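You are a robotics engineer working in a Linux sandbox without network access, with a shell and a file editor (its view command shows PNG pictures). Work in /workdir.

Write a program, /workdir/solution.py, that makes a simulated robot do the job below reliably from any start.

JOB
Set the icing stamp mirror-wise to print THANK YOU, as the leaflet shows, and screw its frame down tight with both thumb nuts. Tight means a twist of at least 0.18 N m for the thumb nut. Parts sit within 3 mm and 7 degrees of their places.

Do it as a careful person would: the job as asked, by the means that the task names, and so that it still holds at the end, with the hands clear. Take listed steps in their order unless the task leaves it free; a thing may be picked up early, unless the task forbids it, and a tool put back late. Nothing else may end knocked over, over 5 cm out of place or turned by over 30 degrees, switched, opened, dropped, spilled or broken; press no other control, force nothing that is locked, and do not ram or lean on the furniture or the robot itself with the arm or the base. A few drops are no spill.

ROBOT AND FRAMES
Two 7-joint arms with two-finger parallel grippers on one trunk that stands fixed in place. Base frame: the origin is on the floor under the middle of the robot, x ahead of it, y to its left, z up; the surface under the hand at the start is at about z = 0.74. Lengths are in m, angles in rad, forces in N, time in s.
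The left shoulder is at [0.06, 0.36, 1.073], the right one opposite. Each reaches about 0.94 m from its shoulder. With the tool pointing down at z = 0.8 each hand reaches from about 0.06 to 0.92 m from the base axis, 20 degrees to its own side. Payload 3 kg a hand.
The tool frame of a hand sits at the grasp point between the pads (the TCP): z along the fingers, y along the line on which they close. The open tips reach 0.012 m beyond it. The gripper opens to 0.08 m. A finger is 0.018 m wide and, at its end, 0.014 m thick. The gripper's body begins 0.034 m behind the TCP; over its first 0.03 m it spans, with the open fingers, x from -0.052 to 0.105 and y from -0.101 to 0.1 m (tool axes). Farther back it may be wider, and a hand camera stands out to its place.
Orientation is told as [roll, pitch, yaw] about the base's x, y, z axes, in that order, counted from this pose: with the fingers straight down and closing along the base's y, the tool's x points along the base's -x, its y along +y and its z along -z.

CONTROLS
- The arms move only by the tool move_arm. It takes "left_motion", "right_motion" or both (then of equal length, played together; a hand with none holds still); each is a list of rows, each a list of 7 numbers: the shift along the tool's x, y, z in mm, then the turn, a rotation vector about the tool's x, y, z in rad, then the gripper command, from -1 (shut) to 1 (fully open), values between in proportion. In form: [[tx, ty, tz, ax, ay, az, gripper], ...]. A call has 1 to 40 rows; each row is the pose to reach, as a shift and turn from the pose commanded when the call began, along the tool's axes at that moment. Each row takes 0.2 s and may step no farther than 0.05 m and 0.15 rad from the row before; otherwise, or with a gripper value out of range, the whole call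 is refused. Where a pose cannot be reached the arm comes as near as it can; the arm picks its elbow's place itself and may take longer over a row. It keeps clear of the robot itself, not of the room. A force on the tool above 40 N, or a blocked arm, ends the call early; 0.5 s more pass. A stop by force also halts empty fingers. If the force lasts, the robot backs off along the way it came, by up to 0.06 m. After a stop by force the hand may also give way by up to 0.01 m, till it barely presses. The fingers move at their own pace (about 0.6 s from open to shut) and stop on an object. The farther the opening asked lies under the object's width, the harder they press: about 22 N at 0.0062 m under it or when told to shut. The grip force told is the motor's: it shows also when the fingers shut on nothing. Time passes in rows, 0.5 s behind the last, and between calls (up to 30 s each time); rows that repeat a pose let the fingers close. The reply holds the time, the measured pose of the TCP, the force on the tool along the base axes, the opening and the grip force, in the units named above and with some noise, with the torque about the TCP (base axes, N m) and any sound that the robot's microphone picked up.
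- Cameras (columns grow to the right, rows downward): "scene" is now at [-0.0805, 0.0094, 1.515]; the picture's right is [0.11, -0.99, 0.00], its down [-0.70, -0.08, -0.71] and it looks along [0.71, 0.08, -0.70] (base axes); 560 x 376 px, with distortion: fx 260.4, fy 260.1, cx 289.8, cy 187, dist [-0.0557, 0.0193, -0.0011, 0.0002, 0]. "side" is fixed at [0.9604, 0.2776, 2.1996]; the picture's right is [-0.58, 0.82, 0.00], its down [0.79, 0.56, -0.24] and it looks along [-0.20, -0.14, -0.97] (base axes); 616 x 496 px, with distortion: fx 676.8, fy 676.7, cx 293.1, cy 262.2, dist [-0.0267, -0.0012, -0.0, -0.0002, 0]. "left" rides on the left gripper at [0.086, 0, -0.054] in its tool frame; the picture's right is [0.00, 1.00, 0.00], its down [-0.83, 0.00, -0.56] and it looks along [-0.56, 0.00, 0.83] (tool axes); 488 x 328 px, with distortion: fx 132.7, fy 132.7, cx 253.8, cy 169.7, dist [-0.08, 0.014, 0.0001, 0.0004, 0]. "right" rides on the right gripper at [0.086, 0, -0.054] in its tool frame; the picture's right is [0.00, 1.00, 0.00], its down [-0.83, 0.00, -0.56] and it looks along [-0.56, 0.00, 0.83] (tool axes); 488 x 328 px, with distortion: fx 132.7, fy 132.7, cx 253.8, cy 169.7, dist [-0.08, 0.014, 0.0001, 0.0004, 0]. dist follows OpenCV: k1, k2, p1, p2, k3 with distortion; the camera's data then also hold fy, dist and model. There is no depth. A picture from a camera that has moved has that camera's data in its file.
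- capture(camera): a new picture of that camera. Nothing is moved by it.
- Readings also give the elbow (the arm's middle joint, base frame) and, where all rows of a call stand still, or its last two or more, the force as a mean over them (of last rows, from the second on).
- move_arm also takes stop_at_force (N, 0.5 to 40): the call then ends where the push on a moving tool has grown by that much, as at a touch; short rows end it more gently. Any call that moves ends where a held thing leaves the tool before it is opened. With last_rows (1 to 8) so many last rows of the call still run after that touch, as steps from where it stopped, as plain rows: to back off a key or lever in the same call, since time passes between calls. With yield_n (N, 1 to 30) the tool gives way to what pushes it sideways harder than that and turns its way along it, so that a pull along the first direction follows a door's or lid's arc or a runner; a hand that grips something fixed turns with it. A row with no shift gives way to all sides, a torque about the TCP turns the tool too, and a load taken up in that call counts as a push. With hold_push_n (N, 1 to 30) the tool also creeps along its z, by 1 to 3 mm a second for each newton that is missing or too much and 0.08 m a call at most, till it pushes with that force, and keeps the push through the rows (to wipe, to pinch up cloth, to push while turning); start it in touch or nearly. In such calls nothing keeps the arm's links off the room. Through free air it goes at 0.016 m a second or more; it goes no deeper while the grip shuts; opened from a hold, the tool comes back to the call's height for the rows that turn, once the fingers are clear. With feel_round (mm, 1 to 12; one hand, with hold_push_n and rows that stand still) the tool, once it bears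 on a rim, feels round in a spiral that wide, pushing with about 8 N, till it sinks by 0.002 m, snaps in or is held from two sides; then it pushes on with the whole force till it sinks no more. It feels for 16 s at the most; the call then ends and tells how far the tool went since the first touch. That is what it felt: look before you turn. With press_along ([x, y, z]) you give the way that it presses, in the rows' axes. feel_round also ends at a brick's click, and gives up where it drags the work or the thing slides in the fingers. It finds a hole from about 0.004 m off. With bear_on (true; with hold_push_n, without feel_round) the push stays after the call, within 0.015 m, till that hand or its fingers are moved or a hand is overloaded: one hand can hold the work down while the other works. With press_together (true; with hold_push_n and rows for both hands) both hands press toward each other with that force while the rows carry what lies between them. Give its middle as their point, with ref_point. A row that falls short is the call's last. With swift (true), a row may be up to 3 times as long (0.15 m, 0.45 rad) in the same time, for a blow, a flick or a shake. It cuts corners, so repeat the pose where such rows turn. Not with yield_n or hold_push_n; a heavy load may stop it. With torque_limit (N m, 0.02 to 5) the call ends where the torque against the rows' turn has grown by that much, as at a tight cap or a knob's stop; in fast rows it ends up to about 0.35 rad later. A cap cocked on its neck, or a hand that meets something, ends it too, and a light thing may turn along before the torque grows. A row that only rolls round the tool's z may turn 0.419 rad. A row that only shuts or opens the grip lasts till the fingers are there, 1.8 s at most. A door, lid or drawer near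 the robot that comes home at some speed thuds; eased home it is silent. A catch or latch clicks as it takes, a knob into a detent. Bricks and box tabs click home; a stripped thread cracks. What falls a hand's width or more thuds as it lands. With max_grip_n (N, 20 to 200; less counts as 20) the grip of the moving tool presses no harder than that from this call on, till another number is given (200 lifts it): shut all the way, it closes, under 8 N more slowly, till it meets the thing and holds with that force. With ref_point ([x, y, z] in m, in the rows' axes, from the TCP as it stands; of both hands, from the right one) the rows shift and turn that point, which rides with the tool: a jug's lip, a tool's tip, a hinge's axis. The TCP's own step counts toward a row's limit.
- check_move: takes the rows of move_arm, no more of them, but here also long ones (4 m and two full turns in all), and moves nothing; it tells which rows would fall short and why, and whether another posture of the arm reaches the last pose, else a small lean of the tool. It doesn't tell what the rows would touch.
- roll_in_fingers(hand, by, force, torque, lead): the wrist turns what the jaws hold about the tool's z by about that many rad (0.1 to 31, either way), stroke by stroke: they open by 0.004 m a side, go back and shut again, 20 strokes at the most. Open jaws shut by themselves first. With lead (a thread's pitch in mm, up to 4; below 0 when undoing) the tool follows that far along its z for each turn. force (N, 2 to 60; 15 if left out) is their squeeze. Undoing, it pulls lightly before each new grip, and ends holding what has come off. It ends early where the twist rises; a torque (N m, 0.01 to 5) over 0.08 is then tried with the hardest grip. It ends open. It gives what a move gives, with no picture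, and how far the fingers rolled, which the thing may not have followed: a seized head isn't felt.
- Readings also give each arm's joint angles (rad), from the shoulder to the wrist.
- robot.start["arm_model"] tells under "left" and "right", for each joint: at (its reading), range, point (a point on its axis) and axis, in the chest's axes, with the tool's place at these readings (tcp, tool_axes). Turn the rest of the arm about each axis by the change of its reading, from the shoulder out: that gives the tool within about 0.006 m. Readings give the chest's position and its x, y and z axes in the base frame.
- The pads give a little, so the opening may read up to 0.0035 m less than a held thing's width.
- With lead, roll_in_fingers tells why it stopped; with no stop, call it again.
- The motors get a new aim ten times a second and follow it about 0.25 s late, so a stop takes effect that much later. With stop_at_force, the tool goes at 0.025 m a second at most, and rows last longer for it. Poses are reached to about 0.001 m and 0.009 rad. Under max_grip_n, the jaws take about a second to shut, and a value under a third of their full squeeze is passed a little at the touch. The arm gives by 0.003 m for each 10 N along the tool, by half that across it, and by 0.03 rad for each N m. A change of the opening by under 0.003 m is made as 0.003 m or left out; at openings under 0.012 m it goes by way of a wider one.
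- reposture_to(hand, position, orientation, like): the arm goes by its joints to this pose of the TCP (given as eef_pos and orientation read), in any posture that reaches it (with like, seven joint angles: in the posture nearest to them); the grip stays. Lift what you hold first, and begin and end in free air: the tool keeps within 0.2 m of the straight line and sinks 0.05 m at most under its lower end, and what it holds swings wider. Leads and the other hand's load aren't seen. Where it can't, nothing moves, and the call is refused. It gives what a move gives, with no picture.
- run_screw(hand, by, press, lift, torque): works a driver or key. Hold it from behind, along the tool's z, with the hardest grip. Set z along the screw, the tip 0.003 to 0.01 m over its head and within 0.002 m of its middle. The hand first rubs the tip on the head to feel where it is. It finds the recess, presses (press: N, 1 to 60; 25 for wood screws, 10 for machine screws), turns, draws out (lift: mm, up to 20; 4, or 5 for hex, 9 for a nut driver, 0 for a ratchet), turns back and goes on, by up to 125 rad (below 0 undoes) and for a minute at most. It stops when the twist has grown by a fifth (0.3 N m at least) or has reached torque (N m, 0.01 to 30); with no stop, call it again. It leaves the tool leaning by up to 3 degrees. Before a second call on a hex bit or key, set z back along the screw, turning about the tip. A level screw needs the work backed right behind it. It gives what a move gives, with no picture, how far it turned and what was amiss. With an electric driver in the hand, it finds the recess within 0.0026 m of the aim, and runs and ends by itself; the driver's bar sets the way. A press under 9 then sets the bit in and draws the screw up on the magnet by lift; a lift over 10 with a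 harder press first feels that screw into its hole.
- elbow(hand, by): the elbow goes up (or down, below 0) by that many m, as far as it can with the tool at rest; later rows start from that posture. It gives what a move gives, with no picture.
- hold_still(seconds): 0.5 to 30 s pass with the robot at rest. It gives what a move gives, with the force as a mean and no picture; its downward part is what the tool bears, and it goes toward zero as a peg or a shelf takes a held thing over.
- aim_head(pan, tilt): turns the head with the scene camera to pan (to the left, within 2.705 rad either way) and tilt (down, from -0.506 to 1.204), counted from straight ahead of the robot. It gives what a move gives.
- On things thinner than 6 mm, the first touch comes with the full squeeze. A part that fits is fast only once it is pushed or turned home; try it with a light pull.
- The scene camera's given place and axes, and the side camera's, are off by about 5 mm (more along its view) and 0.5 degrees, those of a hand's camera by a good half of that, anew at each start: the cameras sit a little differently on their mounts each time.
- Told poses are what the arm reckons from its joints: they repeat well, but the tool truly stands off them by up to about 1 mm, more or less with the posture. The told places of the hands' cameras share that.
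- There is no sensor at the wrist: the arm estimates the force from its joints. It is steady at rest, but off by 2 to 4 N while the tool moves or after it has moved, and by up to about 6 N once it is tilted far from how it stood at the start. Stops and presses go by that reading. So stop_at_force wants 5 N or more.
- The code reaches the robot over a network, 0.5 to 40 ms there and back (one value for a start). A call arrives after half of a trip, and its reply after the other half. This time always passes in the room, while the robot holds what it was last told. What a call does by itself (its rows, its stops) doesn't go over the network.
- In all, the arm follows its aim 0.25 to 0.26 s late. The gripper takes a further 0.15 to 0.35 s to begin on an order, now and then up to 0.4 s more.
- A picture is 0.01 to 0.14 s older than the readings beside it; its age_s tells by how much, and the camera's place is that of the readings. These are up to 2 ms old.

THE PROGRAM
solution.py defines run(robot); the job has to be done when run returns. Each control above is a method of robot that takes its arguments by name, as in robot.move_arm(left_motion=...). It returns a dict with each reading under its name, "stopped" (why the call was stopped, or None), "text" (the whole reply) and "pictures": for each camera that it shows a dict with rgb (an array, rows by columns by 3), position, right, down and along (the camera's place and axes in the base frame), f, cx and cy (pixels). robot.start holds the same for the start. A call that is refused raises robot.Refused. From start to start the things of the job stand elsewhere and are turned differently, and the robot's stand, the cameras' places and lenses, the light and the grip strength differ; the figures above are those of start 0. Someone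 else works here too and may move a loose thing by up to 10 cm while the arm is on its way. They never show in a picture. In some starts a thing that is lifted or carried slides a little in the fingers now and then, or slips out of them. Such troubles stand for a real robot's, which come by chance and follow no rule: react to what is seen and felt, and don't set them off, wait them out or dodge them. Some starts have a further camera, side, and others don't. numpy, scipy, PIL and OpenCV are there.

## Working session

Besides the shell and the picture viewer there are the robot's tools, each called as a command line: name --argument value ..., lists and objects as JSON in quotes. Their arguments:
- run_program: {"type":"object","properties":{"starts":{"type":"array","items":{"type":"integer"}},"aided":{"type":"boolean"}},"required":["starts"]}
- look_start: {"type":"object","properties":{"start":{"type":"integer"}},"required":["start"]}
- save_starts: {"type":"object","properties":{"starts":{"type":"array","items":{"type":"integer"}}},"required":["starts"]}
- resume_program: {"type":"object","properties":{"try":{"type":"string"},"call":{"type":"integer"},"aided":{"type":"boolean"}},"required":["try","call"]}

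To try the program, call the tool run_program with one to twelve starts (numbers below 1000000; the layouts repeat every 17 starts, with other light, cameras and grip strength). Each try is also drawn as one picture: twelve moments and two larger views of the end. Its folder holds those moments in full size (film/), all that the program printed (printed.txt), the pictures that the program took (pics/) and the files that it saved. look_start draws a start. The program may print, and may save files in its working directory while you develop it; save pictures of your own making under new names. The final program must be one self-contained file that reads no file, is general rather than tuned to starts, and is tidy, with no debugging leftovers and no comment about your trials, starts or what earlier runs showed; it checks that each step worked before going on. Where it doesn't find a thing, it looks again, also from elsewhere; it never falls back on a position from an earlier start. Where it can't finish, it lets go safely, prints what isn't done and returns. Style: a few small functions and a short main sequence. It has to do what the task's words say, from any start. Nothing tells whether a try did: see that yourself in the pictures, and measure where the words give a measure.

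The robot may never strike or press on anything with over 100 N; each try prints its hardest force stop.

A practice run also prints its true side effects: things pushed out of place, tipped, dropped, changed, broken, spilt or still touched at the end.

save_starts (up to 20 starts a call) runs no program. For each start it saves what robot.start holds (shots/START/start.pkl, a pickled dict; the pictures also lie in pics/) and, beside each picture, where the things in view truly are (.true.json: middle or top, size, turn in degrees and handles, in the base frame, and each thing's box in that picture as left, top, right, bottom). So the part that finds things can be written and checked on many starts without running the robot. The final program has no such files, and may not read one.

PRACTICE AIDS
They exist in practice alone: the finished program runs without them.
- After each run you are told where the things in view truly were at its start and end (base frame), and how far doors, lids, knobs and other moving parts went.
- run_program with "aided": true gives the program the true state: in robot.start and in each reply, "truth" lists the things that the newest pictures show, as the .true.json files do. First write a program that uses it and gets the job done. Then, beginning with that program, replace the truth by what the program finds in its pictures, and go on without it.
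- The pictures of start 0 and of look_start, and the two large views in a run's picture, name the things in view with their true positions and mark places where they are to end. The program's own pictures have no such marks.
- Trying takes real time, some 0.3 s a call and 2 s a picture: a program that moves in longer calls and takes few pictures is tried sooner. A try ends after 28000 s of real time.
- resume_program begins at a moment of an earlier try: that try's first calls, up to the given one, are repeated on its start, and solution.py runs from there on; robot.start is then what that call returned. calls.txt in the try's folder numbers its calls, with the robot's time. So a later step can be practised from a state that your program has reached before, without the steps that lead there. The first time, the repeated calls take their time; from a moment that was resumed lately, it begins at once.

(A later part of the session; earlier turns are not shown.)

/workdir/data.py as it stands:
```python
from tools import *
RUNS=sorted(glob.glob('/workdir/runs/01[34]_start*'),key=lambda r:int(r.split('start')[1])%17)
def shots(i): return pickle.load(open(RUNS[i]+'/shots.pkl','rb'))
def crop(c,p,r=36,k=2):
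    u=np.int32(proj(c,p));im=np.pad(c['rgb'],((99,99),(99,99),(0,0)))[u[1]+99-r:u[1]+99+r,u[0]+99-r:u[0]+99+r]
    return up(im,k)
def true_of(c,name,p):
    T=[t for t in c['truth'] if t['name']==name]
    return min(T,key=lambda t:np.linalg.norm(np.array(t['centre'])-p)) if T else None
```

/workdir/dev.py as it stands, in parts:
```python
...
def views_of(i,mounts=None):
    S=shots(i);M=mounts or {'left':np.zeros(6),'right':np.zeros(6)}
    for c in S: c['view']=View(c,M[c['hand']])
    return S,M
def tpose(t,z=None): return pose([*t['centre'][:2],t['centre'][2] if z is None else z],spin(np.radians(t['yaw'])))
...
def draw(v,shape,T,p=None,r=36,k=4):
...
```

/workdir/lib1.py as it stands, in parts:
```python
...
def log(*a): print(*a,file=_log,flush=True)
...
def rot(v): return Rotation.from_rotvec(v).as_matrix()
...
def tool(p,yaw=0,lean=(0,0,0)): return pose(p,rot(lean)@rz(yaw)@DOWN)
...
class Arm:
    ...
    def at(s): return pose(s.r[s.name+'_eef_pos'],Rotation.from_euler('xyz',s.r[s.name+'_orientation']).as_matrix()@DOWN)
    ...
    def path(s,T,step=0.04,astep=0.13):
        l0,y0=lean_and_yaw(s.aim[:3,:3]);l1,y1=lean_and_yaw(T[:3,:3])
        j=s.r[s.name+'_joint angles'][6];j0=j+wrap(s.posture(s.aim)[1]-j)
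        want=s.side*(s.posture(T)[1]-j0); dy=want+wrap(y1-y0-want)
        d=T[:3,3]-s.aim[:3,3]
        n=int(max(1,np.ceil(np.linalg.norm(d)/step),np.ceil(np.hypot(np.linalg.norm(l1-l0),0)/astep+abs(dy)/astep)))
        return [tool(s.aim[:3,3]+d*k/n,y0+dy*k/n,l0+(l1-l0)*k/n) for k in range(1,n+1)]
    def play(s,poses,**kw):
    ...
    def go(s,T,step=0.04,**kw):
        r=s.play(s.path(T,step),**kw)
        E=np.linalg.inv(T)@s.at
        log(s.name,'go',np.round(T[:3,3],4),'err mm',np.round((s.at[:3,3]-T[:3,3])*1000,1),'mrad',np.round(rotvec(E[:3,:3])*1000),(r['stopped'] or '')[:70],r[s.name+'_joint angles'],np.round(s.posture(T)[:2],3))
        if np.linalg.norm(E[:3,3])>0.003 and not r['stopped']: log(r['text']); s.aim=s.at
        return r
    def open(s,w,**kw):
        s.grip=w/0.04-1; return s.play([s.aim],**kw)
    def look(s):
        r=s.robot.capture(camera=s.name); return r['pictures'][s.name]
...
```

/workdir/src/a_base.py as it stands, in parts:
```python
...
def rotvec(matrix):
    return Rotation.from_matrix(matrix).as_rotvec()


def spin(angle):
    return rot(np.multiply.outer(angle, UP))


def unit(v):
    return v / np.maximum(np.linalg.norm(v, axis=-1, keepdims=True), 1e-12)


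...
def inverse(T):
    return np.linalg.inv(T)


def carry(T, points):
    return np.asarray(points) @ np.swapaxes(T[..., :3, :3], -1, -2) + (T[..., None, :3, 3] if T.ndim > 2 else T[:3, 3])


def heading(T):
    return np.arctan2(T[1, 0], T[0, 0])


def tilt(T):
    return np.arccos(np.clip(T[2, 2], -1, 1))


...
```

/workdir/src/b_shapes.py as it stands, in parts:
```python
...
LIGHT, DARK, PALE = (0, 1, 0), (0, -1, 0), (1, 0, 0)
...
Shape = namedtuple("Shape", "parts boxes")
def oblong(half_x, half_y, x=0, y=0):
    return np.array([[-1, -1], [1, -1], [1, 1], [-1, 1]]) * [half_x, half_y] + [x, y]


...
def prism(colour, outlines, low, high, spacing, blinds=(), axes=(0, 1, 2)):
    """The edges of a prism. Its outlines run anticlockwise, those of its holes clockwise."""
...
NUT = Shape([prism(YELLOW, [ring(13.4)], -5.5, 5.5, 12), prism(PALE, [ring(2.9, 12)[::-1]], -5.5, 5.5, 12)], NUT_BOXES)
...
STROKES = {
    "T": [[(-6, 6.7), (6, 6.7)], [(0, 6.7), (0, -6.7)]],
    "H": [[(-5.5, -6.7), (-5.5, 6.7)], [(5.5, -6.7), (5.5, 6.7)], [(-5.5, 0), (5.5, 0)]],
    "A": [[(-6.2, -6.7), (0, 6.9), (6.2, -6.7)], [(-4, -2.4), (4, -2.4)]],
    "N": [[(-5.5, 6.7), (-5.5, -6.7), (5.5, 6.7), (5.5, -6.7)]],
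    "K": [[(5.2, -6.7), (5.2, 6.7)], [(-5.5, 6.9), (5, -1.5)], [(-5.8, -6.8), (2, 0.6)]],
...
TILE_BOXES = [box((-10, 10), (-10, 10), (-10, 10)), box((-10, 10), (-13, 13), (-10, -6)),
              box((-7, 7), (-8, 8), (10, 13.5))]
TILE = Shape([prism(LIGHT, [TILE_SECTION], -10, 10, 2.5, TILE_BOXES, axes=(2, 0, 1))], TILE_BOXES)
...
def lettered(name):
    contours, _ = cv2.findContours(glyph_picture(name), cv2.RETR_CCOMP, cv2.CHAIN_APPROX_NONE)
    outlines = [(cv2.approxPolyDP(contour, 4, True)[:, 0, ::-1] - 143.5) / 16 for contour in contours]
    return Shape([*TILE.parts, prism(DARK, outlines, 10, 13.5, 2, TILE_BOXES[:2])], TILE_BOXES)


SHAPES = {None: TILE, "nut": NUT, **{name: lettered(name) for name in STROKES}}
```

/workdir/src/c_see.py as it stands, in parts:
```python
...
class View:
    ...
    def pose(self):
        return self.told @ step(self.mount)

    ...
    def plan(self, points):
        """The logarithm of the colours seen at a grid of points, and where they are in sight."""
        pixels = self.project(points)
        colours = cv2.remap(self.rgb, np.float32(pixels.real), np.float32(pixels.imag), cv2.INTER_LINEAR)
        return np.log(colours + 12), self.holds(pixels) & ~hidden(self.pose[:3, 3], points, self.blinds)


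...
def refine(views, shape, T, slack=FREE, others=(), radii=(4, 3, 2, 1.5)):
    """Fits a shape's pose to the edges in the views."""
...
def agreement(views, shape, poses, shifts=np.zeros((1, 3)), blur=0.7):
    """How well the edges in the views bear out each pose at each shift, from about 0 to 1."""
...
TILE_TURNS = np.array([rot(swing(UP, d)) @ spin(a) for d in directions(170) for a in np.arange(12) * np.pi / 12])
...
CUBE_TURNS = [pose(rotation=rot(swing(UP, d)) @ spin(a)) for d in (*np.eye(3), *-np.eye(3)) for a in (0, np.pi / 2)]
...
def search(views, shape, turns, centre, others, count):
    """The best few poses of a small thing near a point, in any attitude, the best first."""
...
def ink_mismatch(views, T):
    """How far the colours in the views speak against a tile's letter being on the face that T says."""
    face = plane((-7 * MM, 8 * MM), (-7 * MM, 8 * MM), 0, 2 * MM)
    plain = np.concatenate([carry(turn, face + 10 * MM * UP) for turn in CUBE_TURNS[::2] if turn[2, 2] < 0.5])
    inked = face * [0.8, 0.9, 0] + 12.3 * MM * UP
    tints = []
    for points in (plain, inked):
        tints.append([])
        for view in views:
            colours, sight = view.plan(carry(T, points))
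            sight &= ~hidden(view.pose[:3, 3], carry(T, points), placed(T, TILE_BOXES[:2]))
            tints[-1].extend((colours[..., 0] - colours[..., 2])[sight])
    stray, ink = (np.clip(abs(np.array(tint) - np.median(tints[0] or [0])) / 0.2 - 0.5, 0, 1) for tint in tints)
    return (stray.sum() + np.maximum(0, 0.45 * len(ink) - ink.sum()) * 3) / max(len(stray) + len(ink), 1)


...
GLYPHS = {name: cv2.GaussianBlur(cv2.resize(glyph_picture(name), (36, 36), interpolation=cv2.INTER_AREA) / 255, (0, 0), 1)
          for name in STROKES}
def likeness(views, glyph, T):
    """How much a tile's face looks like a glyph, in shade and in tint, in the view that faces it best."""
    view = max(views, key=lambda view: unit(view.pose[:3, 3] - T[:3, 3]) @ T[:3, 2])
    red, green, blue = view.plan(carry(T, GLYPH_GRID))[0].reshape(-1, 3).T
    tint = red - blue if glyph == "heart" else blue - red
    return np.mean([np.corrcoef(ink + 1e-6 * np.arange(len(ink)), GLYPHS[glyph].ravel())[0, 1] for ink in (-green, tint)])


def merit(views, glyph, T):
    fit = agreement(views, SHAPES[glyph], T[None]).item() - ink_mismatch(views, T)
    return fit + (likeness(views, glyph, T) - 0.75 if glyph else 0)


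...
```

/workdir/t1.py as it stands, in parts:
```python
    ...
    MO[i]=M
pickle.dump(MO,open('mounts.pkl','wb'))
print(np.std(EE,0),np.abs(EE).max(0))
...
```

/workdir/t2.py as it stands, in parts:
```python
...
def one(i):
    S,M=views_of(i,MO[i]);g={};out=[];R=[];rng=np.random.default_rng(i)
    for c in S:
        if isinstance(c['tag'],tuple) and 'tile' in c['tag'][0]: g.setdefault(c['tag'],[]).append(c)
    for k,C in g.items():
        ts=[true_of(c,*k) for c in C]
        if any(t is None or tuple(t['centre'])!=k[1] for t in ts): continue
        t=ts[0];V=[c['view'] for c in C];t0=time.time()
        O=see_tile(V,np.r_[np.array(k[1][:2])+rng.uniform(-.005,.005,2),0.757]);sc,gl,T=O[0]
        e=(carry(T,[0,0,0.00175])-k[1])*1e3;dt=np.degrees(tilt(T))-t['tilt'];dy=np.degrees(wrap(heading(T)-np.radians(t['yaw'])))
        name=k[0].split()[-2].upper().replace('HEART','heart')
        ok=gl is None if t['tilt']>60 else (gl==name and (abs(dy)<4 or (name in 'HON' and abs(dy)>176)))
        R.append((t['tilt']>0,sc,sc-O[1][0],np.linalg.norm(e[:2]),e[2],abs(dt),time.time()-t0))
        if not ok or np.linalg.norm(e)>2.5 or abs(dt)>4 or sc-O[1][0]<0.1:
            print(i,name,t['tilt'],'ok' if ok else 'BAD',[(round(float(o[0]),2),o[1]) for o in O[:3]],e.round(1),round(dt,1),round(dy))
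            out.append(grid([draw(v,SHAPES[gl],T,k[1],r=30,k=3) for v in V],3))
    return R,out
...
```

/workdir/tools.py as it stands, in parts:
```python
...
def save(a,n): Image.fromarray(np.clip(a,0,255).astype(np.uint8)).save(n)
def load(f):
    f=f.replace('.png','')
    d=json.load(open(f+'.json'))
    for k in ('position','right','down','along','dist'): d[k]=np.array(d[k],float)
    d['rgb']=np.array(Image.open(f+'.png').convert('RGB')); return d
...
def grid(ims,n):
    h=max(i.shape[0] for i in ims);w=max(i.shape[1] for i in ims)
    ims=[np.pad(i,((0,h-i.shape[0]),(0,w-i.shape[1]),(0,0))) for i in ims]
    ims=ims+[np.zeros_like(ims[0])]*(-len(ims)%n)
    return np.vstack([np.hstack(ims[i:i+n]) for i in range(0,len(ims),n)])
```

View /workdir/v/a.png

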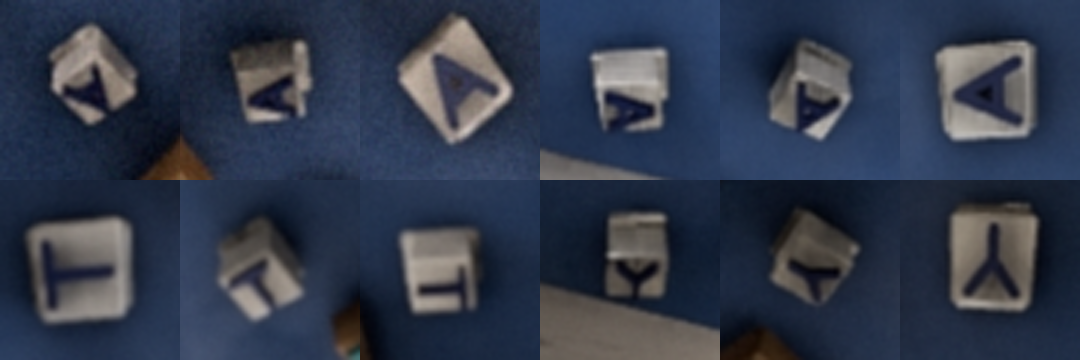

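```bash
cd /workdir && python3 - <<'EOF'
s=open('src/b_shapes.py').read()
s=s.replace('[(-4, -2.4), (4, -2.4)]],','[(-4, -2.4), (4, -2.4)], [(0, -2), (0, 5)]],')
open('src/b_shapes.py','w').write(s)
s=open('src/c_see.py').read()
s=s.replace("/ 0.2 - 0.5, 0, 1)","/ 0.2 - 0.9, 0, 1)").replace("likeness(views, glyph, T) - 0.75 if glyph else 0","1.5 * (likeness(views, glyph, T) - 0.7) if glyph else 0")
open('src/c_see.py','w').write(s)
s=open('t2.py').read().replace("[(round(float(o[0]),2),o[1]) for o in O[:3]]","[(o[1],np.array([o[0],ink_mismatch(V,o[2]),likeness(V,o[1],o[2]) if o[1] else 0])) for o in O[:2]]").replace("<0.1:","<0.17 or sc<0.6:")
open('t2.py','w').write(s)
EOF
export OMP_NUM_THREADS=1 OPENBLAS_NUM_THREADS=1; python3 t2.py
```

```text
4 K 0 ok [('K', array([1.05, 0.02, 0.93])), ('N', array([0.48, 0.02, 0.59]))] [-0.1 -0.5 -0.7] 4.3 1
4 A 90 ok [(None, array([0.6, 0.1, 0. ])), ('Y', array([-1.22,  0.26, -0.08]))] [1.2 1.8 2.8] -3.4 39
10 T 0 ok [('T', array([0.73, 0.35, 0.9 ])), (None, array([0.67, 0.05, 0.  ]))] [-0.5 -0.3 -0. ] 1.7 0
15 U 0 ok [('U', array([0.87, 0.  , 0.94])), (None, array([0.28, 0.01, 0.  ]))] [-0.7  1.6 -0.4] 5.6 1
0 H 90 ok [(None, array([0.48, 0.29, 0.  ])), ('Y', array([-1.14,  0.3 , -0.01]))] [-0.7 -0.9  0. ] -0.7 49
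1 N 0 ok [('N', array([0.85, 0.02, 0.92])), ('H', array([0.55, 0.02, 0.74]))] [-1.8 -1.2 -1.5] 0.8 -179
6 O 102 ok [(None, array([0.59, 0.  , 0.  ])), ('heart', array([-0.71,  0.5 ,  0.29]))] [-4.2 -3.1 -1.4] 66.6 180
12 H 102 ok [(None, array([0.56, 0.  , 0.  ])), ('Y', array([-1.18,  0.52,  0.01]))] [-0.5 -0.2 -1.6] 62.9 180
12 A 0 BAD [('Y', array([0.16, 0.04, 0.41])), ('A', array([0.03, 0.02, 0.33]))] [-1.  -0.   0.6] 1.8 180
13 U 0 ok [('U', array([0.83, 0.09, 0.94])), ('O', array([0.36, 0.1 , 0.69]))] [-0.4  0.7  0.1] 4.8 0
13 Y 0 ok [('Y', array([0.85, 0.27, 0.93])), (None, array([0.67, 0.08, 0.  ]))] [-1.1  0.1  0.1] 5.9 0
77
[[ 0.16  0.06  0.14 -1.54  0.1   2.3 ]
 [ 0.81  0.22  0.27 -0.89  0.34  2.36]
 [ 1.02  0.44  0.83 -0.08  1.05  2.51]
 [ 1.21  1.61  1.61  0.63  3.16  2.68]
 [ 1.26  1.63  2.18  1.23  5.94  2.85]]
25
[[ 0.48  0.24  0.25 -1.55  0.04  2.31]
 [ 0.57  0.31  0.45 -1.36  0.32  2.38]
 [ 0.67  1.34  0.99 -0.34  1.63  2.57]
 [ 1.02  1.87  2.16  0.56 51.02  2.7 ]
 [ 1.05  2.05  5.21  2.8  66.63  2.73]]
```

```bash
cd /workdir && python3 - <<'EOF'
s=open('src/b_shapes.py').read()
s=s.replace('''SHAPES = {None: TILE, "nut": NUT, **{name: lettered(name) for name in STROKES}}''','''SHAPES = {name: lettered(name) for name in STROKES}
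SHAPES["tile"] = Shape([*TILE.parts, prism(DARK, [oblong(6.5, 7.5)], 10, 13.5, 2, TILE_BOXES[:2])], TILE_BOXES)
SHAPES["nut"] = NUT

# The ways in which a tile rests on a flat top: upright, on a flush side, on a flange and on its glyph.
RESTS = [rot(np.radians(v)) for v in ((0, 0, 0), (0, 90, 0), (101, 0, 0), (180, 0, 0))]''')
open('src/b_shapes.py','w').write(s)
s=open('src/c_see.py').read()
a=s.index("def merit(")
s=s[:a]+'''def merit(views, kind, T):
    fit = agreement(views, SHAPES[kind], T[None]).item() - ink_mismatch(views, T)
    return fit + (1.5 * (likeness(views, kind, T) - 0.65) if kind in GLYPHS else 0)


def see_tile(views, centre, others=()):
    """A tile near a point: how well it fits, its glyph if that faces up, and its pose."""
    cube = search(views, TILE, TILE_TURNS, centre, others, 6)[0]
    loose = max((refine(views, SHAPES["tile"], cube @ turn, others=others, radii=(2, 1.5)) for turn in CUBE_TURNS),
                key=lambda T: merit(views, "tile", T))
    turns = spin(np.arange(36) * np.pi / 18)
    options = [("tile", loose)]
    options += [("tile", search(views, SHAPES["tile"], turns @ rest, centre, others, 3)[0]) for rest in RESTS[1:]]
    if 0.2 < tilt(loose) < 1.1:
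        turns = np.concatenate([turns, loose[:3, :3] @ turns[::9]])
    options += [(glyph, T) for glyph in GLYPHS for T in search(views, SHAPES[glyph], turns, centre, others, 3)]
    return sorted(((merit(views, glyph, T), glyph, T) for glyph, T in options), key=lambda option: -option[0])
'''
open('src/c_see.py','w').write(s)
s=open('t2.py').read().replace("if o[1] else 0","if o[1]!='tile' else 0").replace("gl is None","gl=='tile'").replace("sc,gl,T=O[0]","sc,gl,T=O[0];O=O[:1]+[o for o in O if (o[1]!=gl and gl!='tile') or o[2][:3,2]@T[:3,2]<0.9 or abs(o[2][:3,0]@T[:3,0])<0.9]")
open('t2.py','w').write(s)
EOF
export OMP_NUM_THREADS=1 OPENBLAS_NUM_THREADS=1; python3 t2.py
```

```text
0 H 90 ok [('tile', array([0.47, 0.08, 0.  ])), ('tile', array([0.46, 0.29, 0.  ]))] [ 1.4 -0.8 -2. ] 84.3 180
1 N 0 ok [('N', array([1.  , 0.02, 0.92])), ('H', array([0.68, 0.01, 0.74]))] [-2.  -1.9 -1.7] 4.3 -180
1 A 102 ok [('tile', array([0.55, 0.17, 0.  ])), ('tile', array([0.54, 0.  , 0.  ]))] [-0.6  0.  -0.3] -0.6 180
6 O 102 ok [('tile', array([0.57, 0.  , 0.  ])), ('tile', array([0.52, 0.19, 0.  ]))] [-4.2 -3.1 -1.4] 66.6 180
7 T 102 ok [('tile', array([0.55, 0.  , 0.  ])), ('tile', array([0.5 , 0.18, 0.  ]))] [-4.2  1.1 -2.9] 75.6 -179
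8 K 90 ok [('tile', array([0.66, 0.1 , 0.  ])), ('tile', array([0.56, 0.  , 0.  ]))] [ 0.4  0.8 -0.1] 0.6 49
12 H 102 ok [('tile', array([0.56, 0.  , 0.  ])), ('tile', array([0.49, 0.  , 0.  ]))] [-0.5 -0.2 -1.6] 62.9 180
12 A 0 BAD [('tile', array([0.47, 0.05, 0.  ])), ('tile', array([0.4 , 0.05, 0.  ]))] [-1.3 -0.1  0.1] 1.1 179
13 U 0 ok [('U', array([0.91, 0.09, 0.94])), ('O', array([0.44, 0.1 , 0.69]))] [-0.4  0.8  0. ] 4.9 0
13 Y 0 ok [('Y', array([0.92, 0.27, 0.93])), ('A', array([0.71, 0.21, 0.78]))] [-1.1  0.1  0.1] 5.9 0
3 T 90 ok [('tile', array([0.57, 0.15, 0.  ])), ('tile', array([0.48, 0.  , 0.  ]))] [-0.6  0.6 -0.4] 1.6 -16
4 O 36 ok [('O', array([0.7 , 0.  , 0.64])), ('tile', array([0.64, 0.  , 0.  ]))] [ 0.3 -1.6 -0.9] 1.7 180
4 K 0 ok [('K', array([1.13, 0.02, 0.93])), ('tile', array([0.71, 0.01, 0.  ]))] [-0.1 -0.4 -0.9] 4.1 0
4 A 90 ok [('tile', array([0.74, 0.03, 0.  ])), ('tile', array([0.58, 0.05, 0.  ]))] [0.7 2.  2.9] -1.1 49
5 K 90 ok [('tile', array([0.64, 0.18, 0.  ])), ('tile', array([0.52, 0.12, 0.  ]))] [-0.5 -0.3 -0.2] 2.1 150
9 N 102 ok [('tile', array([0.59, 0.  , 0.  ])), ('tile', array([0.58, 0.2 , 0.  ]))] [-3.   1.5 -1.6] 73.8 1
10 A 90 ok [('tile', array([0.76, 0.09, 0.  ])), ('tile', array([0.59, 0.  , 0.  ]))] [ 0.7  0.5 -0.3] -1.2 25
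11 T 102 ok [('tile', array([0.73, 0.  , 0.  ])), ('tile', array([0.57, 0.  , 0.  ]))] [-0.4  0.3  0.2] -1.9 -180
11 O 33 ok [('O', array([0.7 , 0.  , 0.71])), ('tile', array([0.6, 0. , 0. ]))] [-0.5 -0.1  0.3] 0.4 -179
15 U 0 ok [('U', array([0.95, 0.  , 0.94])), ('O', array([0.45, 0.  , 0.66]))] [-0.7  1.6 -0.4] 5.6 1
16 heart 90 ok [('tile', array([0.8, 0. , 0. ])), ('tile', array([0.65, 0.  , 0.  ]))] [ 0.4 -0.9 -0.2] 1.3 -175
77
[[ 0.47  0.07  0.14 -1.66  0.09  3.36]
 [ 0.89  0.23  0.27 -0.89  0.39  3.6 ]
 [ 1.1   0.41  0.83 -0.1   1.08  3.99]
 [ 1.28  0.63  1.62  0.51  4.11  4.27]
 [ 1.34  0.65  2.76  1.25  5.94  4.48]]
25
[[ 0.47  0.01  0.24 -2.94  0.36  3.71]
 [ 0.55  0.02  0.48 -1.93  0.44  3.77]
 [ 0.73  0.16  0.98 -0.33  1.86  3.95]
 [ 1.1   0.48  4.18  0.54 75.23  4.35]
 [ 1.13  0.71  5.21  2.94 84.29  4.58]]
```

```bash
cd /workdir && cat > t4.py <<'EOF'
from dev import *
MO=pickle.load(open('mounts.pkl','rb'));out=[]
i,n=12,'letter a'
S,M=views_of(i,MO[i]);C=[c for c in S if isinstance(c['tag'],tuple) and n in c['tag'][0]];V=[c['view'] for c in C];t=true_of(C[0],*C[0]['tag'])
T=refine(V,SHAPES['A'],tpose(t,0.762),radii=(2,1.5));print(t,T,agreement(V,SHAPES['A'],T[None]),likeness(V,'A',T),ink_mismatch(V,T))
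out+=[draw(v,SHAPES['A'],T,r=30,k=5) for v in V]
v=V[2];p=v.plan(carry(T,GLYPH_GRID))[0];print([unit(v.pose[:3, 3] - T[:3, 3]) @ T[:3, 2] for v in V])
for a in (-p[...,1],p[...,2]-p[...,0],GLYPHS['A']): out.append(np.repeat(up(np.float32((a-a.min())/np.ptp(a)*255),8)[...,None],3,2))
save(grid(out,6),'v/a.png')
EOF
python3 t4.py
```

```text
{'name': 'letter a tile', 'centre': [0.731, -0.111, 0.764], 'size': [0.02, 0.026, 0.024], 'yaw': -30.0, 'tilt': 0, 'foot_top_z': [0.752, 0.775]} [[ 0.86  0.51 -0.    0.73]
 [-0.51  0.86  0.   -0.11]
 [ 0.    0.    1.    0.76]
 [ 0.    0.    0.    1.  ]] [[0.62]] 0.31643101713591804 0.021277176
[np.float64(0.8691637496870771), np.float64(0.8620091544841265), np.float64(0.9986836067238787)]
```

View /workdir/v/a.png

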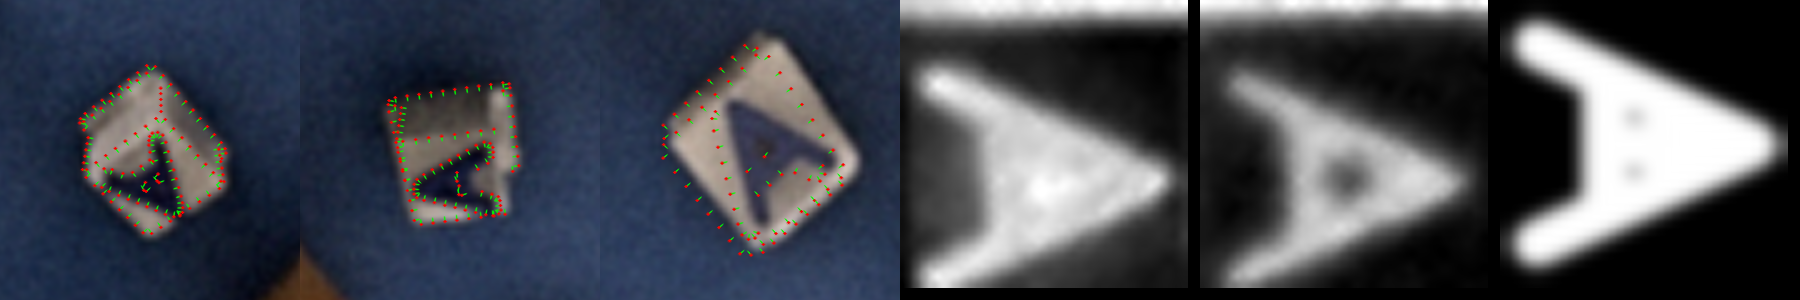

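```bash
cd /workdir && cat > t4.py <<'EOF'
from dev import *
for i in range(17):
    S,M=views_of(i);L=[l for l in open(RUNS[i]+'/log.txt') if ' go ' in l]
    for k,c in enumerate(S):
        E=inverse(c['tool'])@c['view'].told
        if k==0 or c['hand']!=S[k-1]['hand']: E0=[]
        E0.append(E[:3,3])
    D=np.array([(inverse(c['tool'])@c['view'].told)[:3,3] for c in S]);D=np.linalg.norm(D-np.median(D,0),axis=1)*1e3
    print(i,np.sort(D)[-3:],np.argmax(D),S[np.argmax(D)]['tag'],S[np.argmax(D)]['age_s'])
S,M=views_of(12);print([(k,c['age_s']) for k,c in enumerate(S) if isinstance(c['tag'],tuple) and 'letter a' in c['tag'][0]])
EOF
python3 t4.py; grep -h "right go" runs/014_start12/log.txt | tail -9 | cut -c1-190
```

```text
0 [0.86 0.87 0.96] 2 survey 0.087
1 [1.07 1.08 1.14] 0 survey 0.042
2 [1.11 1.14 1.29] 34 block 0.034
3 [1.   1.07 1.19] 33 survey 0.045
4 [1.04 1.05 1.28] 15 ('letter o tile', (0.554, 0.308, 0.757)) 0.113
5 [0.85 0.9  1.12] 1 survey 0.026
6 [1.11 1.13 1.29] 2 survey 0.027
7 [1.06 1.11 1.25] 18 ('thumb nut', (0.554, 0.295, 0.757)) 0.043
8 [1.15 1.21 1.24] 12 frame 0.034
9 [0.86 1.05 1.1 ] 24 ('letter t tile', (0.839, 0.175, 0.764)) 0.021
10 [1.   1.04 1.17] 8 block 0.052
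11 [0.95 1.   1.14] 29 ('letter k tile', (0.859, 0.038, 0.764)) 0.039
12 [0.96 1.1  1.2 ] 9 block 0.096
13 [1.07 1.08 1.45] 49 ('letter h tile', (0.856, -0.179, 0.764)) 0.024
14 [1.3  1.31 1.45] 10 block 0.092
15 [1.1  1.13 1.28] 25 survey 0.045
16 [0.83 0.95 1.  ] 11 frame 0.043
[(40, 0.102), (41, 0.11), (42, 0.09)]
right go [ 0.6273 -0.1856  0.825 ] err mm [ 0.4  0.5 -0.6] mrad [6. 0. 3.]  [0.134, 0.52, 0.161, 2.047, -0.154, 0.585, 0.11] [0.212 0.   ]
right go [ 0.7451 -0.1058  0.825 ] err mm [-0.2  0.3 -0.2] mrad [2. 2. 2.]  [0.23, 0.88, 0.164, 1.389, -0.164, 0.888, 0.087] [0.075 0.   ]
right go [ 0.7194 -0.1015  0.825 ] err mm [ 0.4 -0.2 -0.3] mrad [ 2. -0. -6.]  [-0.047, 0.888, 0.527, 1.504, -0.525, 0.892, -1.806] [ 0.098 -2.082]
right go [ 0.656  -0.1388  0.825 ] err mm [ 0.5 -1.3  0.1] mrad [-4.  0. -0.]  [-0.323, 0.789, 0.74, 1.834, -0.726, 0.812, -2.7] [ 0.17  -3.142]
right go [ 0.6859 -0.2668  0.825 ] err mm [ 0.5 -0.4  0. ] mrad [ 5.  3. -4.]  [-0.499, 0.756, 0.695, 1.855, -0.668, 0.775, -2.735] [ 0.173 -3.142]
right go [ 0.7556 -0.2433  0.825 ] err mm [ 0.6 -0.8  1.1] mrad [0. 0. 2.]  [-0.225, 0.864, 0.483, 1.522, -0.478, 0.876, -1.822] [ 0.101 -2.082]
right go [ 0.7798 -0.2528  0.825 ] err mm [ 0.1 -0.   0.3] mrad [ 2. -2.  5.]  [0.075, 0.86, 0.094, 1.414, -0.096, 0.869, 0.056] [0.078 0.   ]
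right go [ 0.7498 -0.2528  0.875 ] err mm [-0.  -0.5 -0.1] mrad [ 1. -3.  3.]  [0.068, 0.681, 0.103, 1.595, -0.087, 0.866, 0.059] [0.109 0.006]
right go [ 0.5  -0.42  0.98] err mm [-0.4 -0.2 -0.1] mrad [-2. -2. -4.]  [-0.138, -0.182, 0.002, 2.532, 0.003, 0.789, -0.141] [ 0.346 -0.136]
```

```bash
cd /workdir && tail -14 runs/014_start12/calls.txt | cut -c1-150; cat > t4.py <<'EOF'
from dev import *
S,M=views_of(12)
for k,c in list(enumerate(S))[28:]:
    E=inverse(c['tool'])@c['view'].told
    print(k,c['hand'][0],(E[:3,3]*1e3-[86,0,-54]).round(2),(rotvec(E[:3,:3])*1e3).round(1),round(np.degrees(heading(c['tool']))))
EOF
python3 t4.py
```

```text
88 119.2 s move_arm
89 119.2 s capture
90 123.1 s move_arm
91 123.1 s capture
92 125.4 s move_arm
93 125.4 s capture
94 126.8 s move_arm
95 126.8 s capture
96 129.8 s move_arm
97 129.8 s capture
98 133.8 s move_arm
99 133.8 s capture
100 134.7 s move_arm
101 136.8 s move_arm
28 r [-0.64  0.11  0.46] [-467.7 -467.  1519.5] 0
29 r [-0.54 -0.19  0.65] [-468.  -466.5 1520.1] 0
30 r [-0.54  0.11  0.66] [-468.1 -466.8 1520.1] 0
31 r [-0.64 -0.39  0.55] [-468.  -466.2 1520.2] 0
32 r [0.2  0.69 0.42] [-465.8 -467.2 1520.7] -90
33 r [ 0.94 -0.17  0.26] [-466.2 -468.6 1519.8] 179
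34 r [ 0.68 -0.04  0.47] [-466.7 -468.9 1520.3] -177
35 r [-0.14  0.23  0.44] [-465.9 -467.9 1520.2] -57
36 r [-0.26  0.21  0.4 ] [-467.9 -465.6 1521.5] 3
37 r [-0.25 -0.1   0.46] [-467.1 -466.6 1521.4] 17
38 r [-0.04  0.48  0.64] [-467.4 -466.3 1521.7] -42
39 r [ 0.78 -0.08  0.4 ] [-468.1 -468.3 1520.6] -163
40 r [0.72 0.26 0.67] [-467.1 -468.2 1519.8] -160
41 r [-0.54  0.56  0.4 ] [-467.6 -466.1 1521. ] -39
42 r [-0.22 -0.68  0.4 ] [-468.8 -467.2 1520.5] 20
43 r [-0.59 -0.09  0.56] [-467.7 -466.9 1520.8] 9
44 r [-0.31  0.34  0.8 ] [-467.9 -466.1 1519.9] -51
45 r [0.74 0.17 0.53] [-467.4 -469.2 1519.6] -172
```

```bash
cd /workdir && cat > ex1.py <<'EOF'
def run(robot):
    R=Arm(robot,'right');A=tool([0.7194,-0.1015,0.825],0.3554+2.1);B=tool([0.656,-0.1388,0.825],0.3554+np.pi)
    for rep in (0,1,2,3):
        R.go(tool([0.7451,-0.1058,0.825],0.3554));R.go(A);R.play(R.path(B)+[B]*rep);o=[];P=[]
        for k in range(3):
            c=R.look();P.append(np.float32(c['rgb'][10:150,150:350,0]));o.append(((R.at[:3,3]-B[:3,3])*1e3).round(1));R.r=robot.hold_still(seconds=0.5)
        print(rep,*o,[np.round(cv2.phaseCorrelate(cv2.GaussianBlur(p,(0,0),1),cv2.GaussianBlur(P[-1],(0,0),1))[0],2) for p in P[:2]],R.r['right_joint angles'])
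EOF
cat lib1.py ex1.py > solution.py
```

```text
(no output)
```

resume_program --try "014_start12" --call 89 --aided true

```text
start 12: the program ran to its end; ended at 178 s after 39 calls; force stops 0; side effects: none; picture: runs/015_start12/film.png
truly, at the start (base frame, m): stamp block middle [0.774, 0.044, 0.771], turned 79.0 degrees; letter t tile middle [0.694, 0.238, 0.764], turned 17.0 degrees; letter h tile middle [0.838, -0.317, 0.751], turned -6.0 degrees; letter a tile middle [0.731, -0.111, 0.764], turned -30.0 degrees; letter n tile middle [0.86, 0.285, 0.764], turned 36.0 degrees; letter k tile middle [0.571, 0.19, 0.764], turned -128.0 degrees; heart tile middle [0.716, -0.168, 0.764], turned -112.0 degrees; letter y tile middle [0.574, -0.271, 0.764], turned 40.0 degrees; letter o tile middle [0.676, 0.194, 0.764], turned 69.0 degrees; letter u tile middle [0.765, -0.255, 0.764], turned -106.0 degrees; heart tile middle [0.801, 0.288, 0.764], turned -36.0 degrees; stamp frame middle [0.615, 0.007, 0.771], turned -90.0 degrees; thumb nut middle [0.569, 0.254, 0.757], turned -163.0 degrees; thumb nut middle [0.613, -0.19, 0.757], turned -146.0 degrees; frame rest middle [0.615, 0.007, 0.758], turned -90.0 degrees; blue prep board middle [0.71, 0.008, 0.746], turned -90.0 degrees
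truly, at the end (base frame, m): stamp block middle [0.774, 0.044, 0.771], turned 79.0 degrees; letter t tile middle [0.694, 0.238, 0.764], turned 17.0 degrees; letter h tile middle [0.838, -0.317, 0.751], turned -6.0 degrees; letter a tile middle [0.731, -0.111, 0.764], turned -30.0 degrees; letter n tile middle [0.86, 0.285, 0.764], turned 36.0 degrees; letter k tile middle [0.571, 0.19, 0.764], turned -128.0 degrees; heart tile middle [0.716, -0.168, 0.764], turned -112.0 degrees; letter y tile middle [0.574, -0.271, 0.764], turned 40.0 degrees; letter o tile middle [0.676, 0.194, 0.764], turned 69.0 degrees; letter u tile middle [0.765, -0.255, 0.764], turned -106.0 degrees; heart tile middle [0.801, 0.288, 0.764], turned -36.0 degrees; stamp frame middle [0.615, 0.007, 0.771], turned -90.0 degrees; thumb nut middle [0.569, 0.254, 0.757], turned -163.0 degrees; thumb nut middle [0.613, -0.19, 0.757], turned -146.0 degrees; frame rest middle [0.615, 0.007, 0.758], turned -90.0 degrees; blue prep board middle [0.71, 0.008, 0.746], turned -90.0 degrees
truly, parts that move: door lever turns from 0 (shut) to 40 (open) degrees: -0 at the start, -0 to -0 on the way, -0 at the end; door turns from 0 (shut) to 100 (open) degrees: 0 at the start, 0 to 0 on the way, 0 at the end
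0 [ 0.  -0.8  0. ] [ 0.1 -0.8 -0.1] [ 0.1 -0.8 -0.1] [array([-0.31,  0.42]), array([-0.  ,  0.01])] [-0.325, 0.785, 0.738, 1.841, -0.726, 0.799, -2.705]
1 [ 0.4 -0.4 -0.2] [ 0.4 -0.5 -0.2] [ 0.4 -0.5 -0.2] [array([-0.16,  0.03]), array([-0.02,  0.01])] [-0.318, 0.784, 0.731, 1.841, -0.723, 0.799, -2.704]
2 [ 0.6 -0.7 -0.1] [ 0.7 -0.7  0. ] [ 0.7 -0.7  0. ] [array([-0.04, -0.01]), array([ 0.04, -0.03])] [-0.314, 0.784, 0.726, 1.836, -0.709, 0.803, -2.716]
3 [ 0.2 -0.2  0.3] [ 0.2 -0.3  0.3] [ 0.2 -0.3  0.4] [array([-0.11,  0.06]), array([-0.03, -0.  ])] [-0.311, 0.777, 0.721, 1.841, -0.709, 0.794, -2.714]
```

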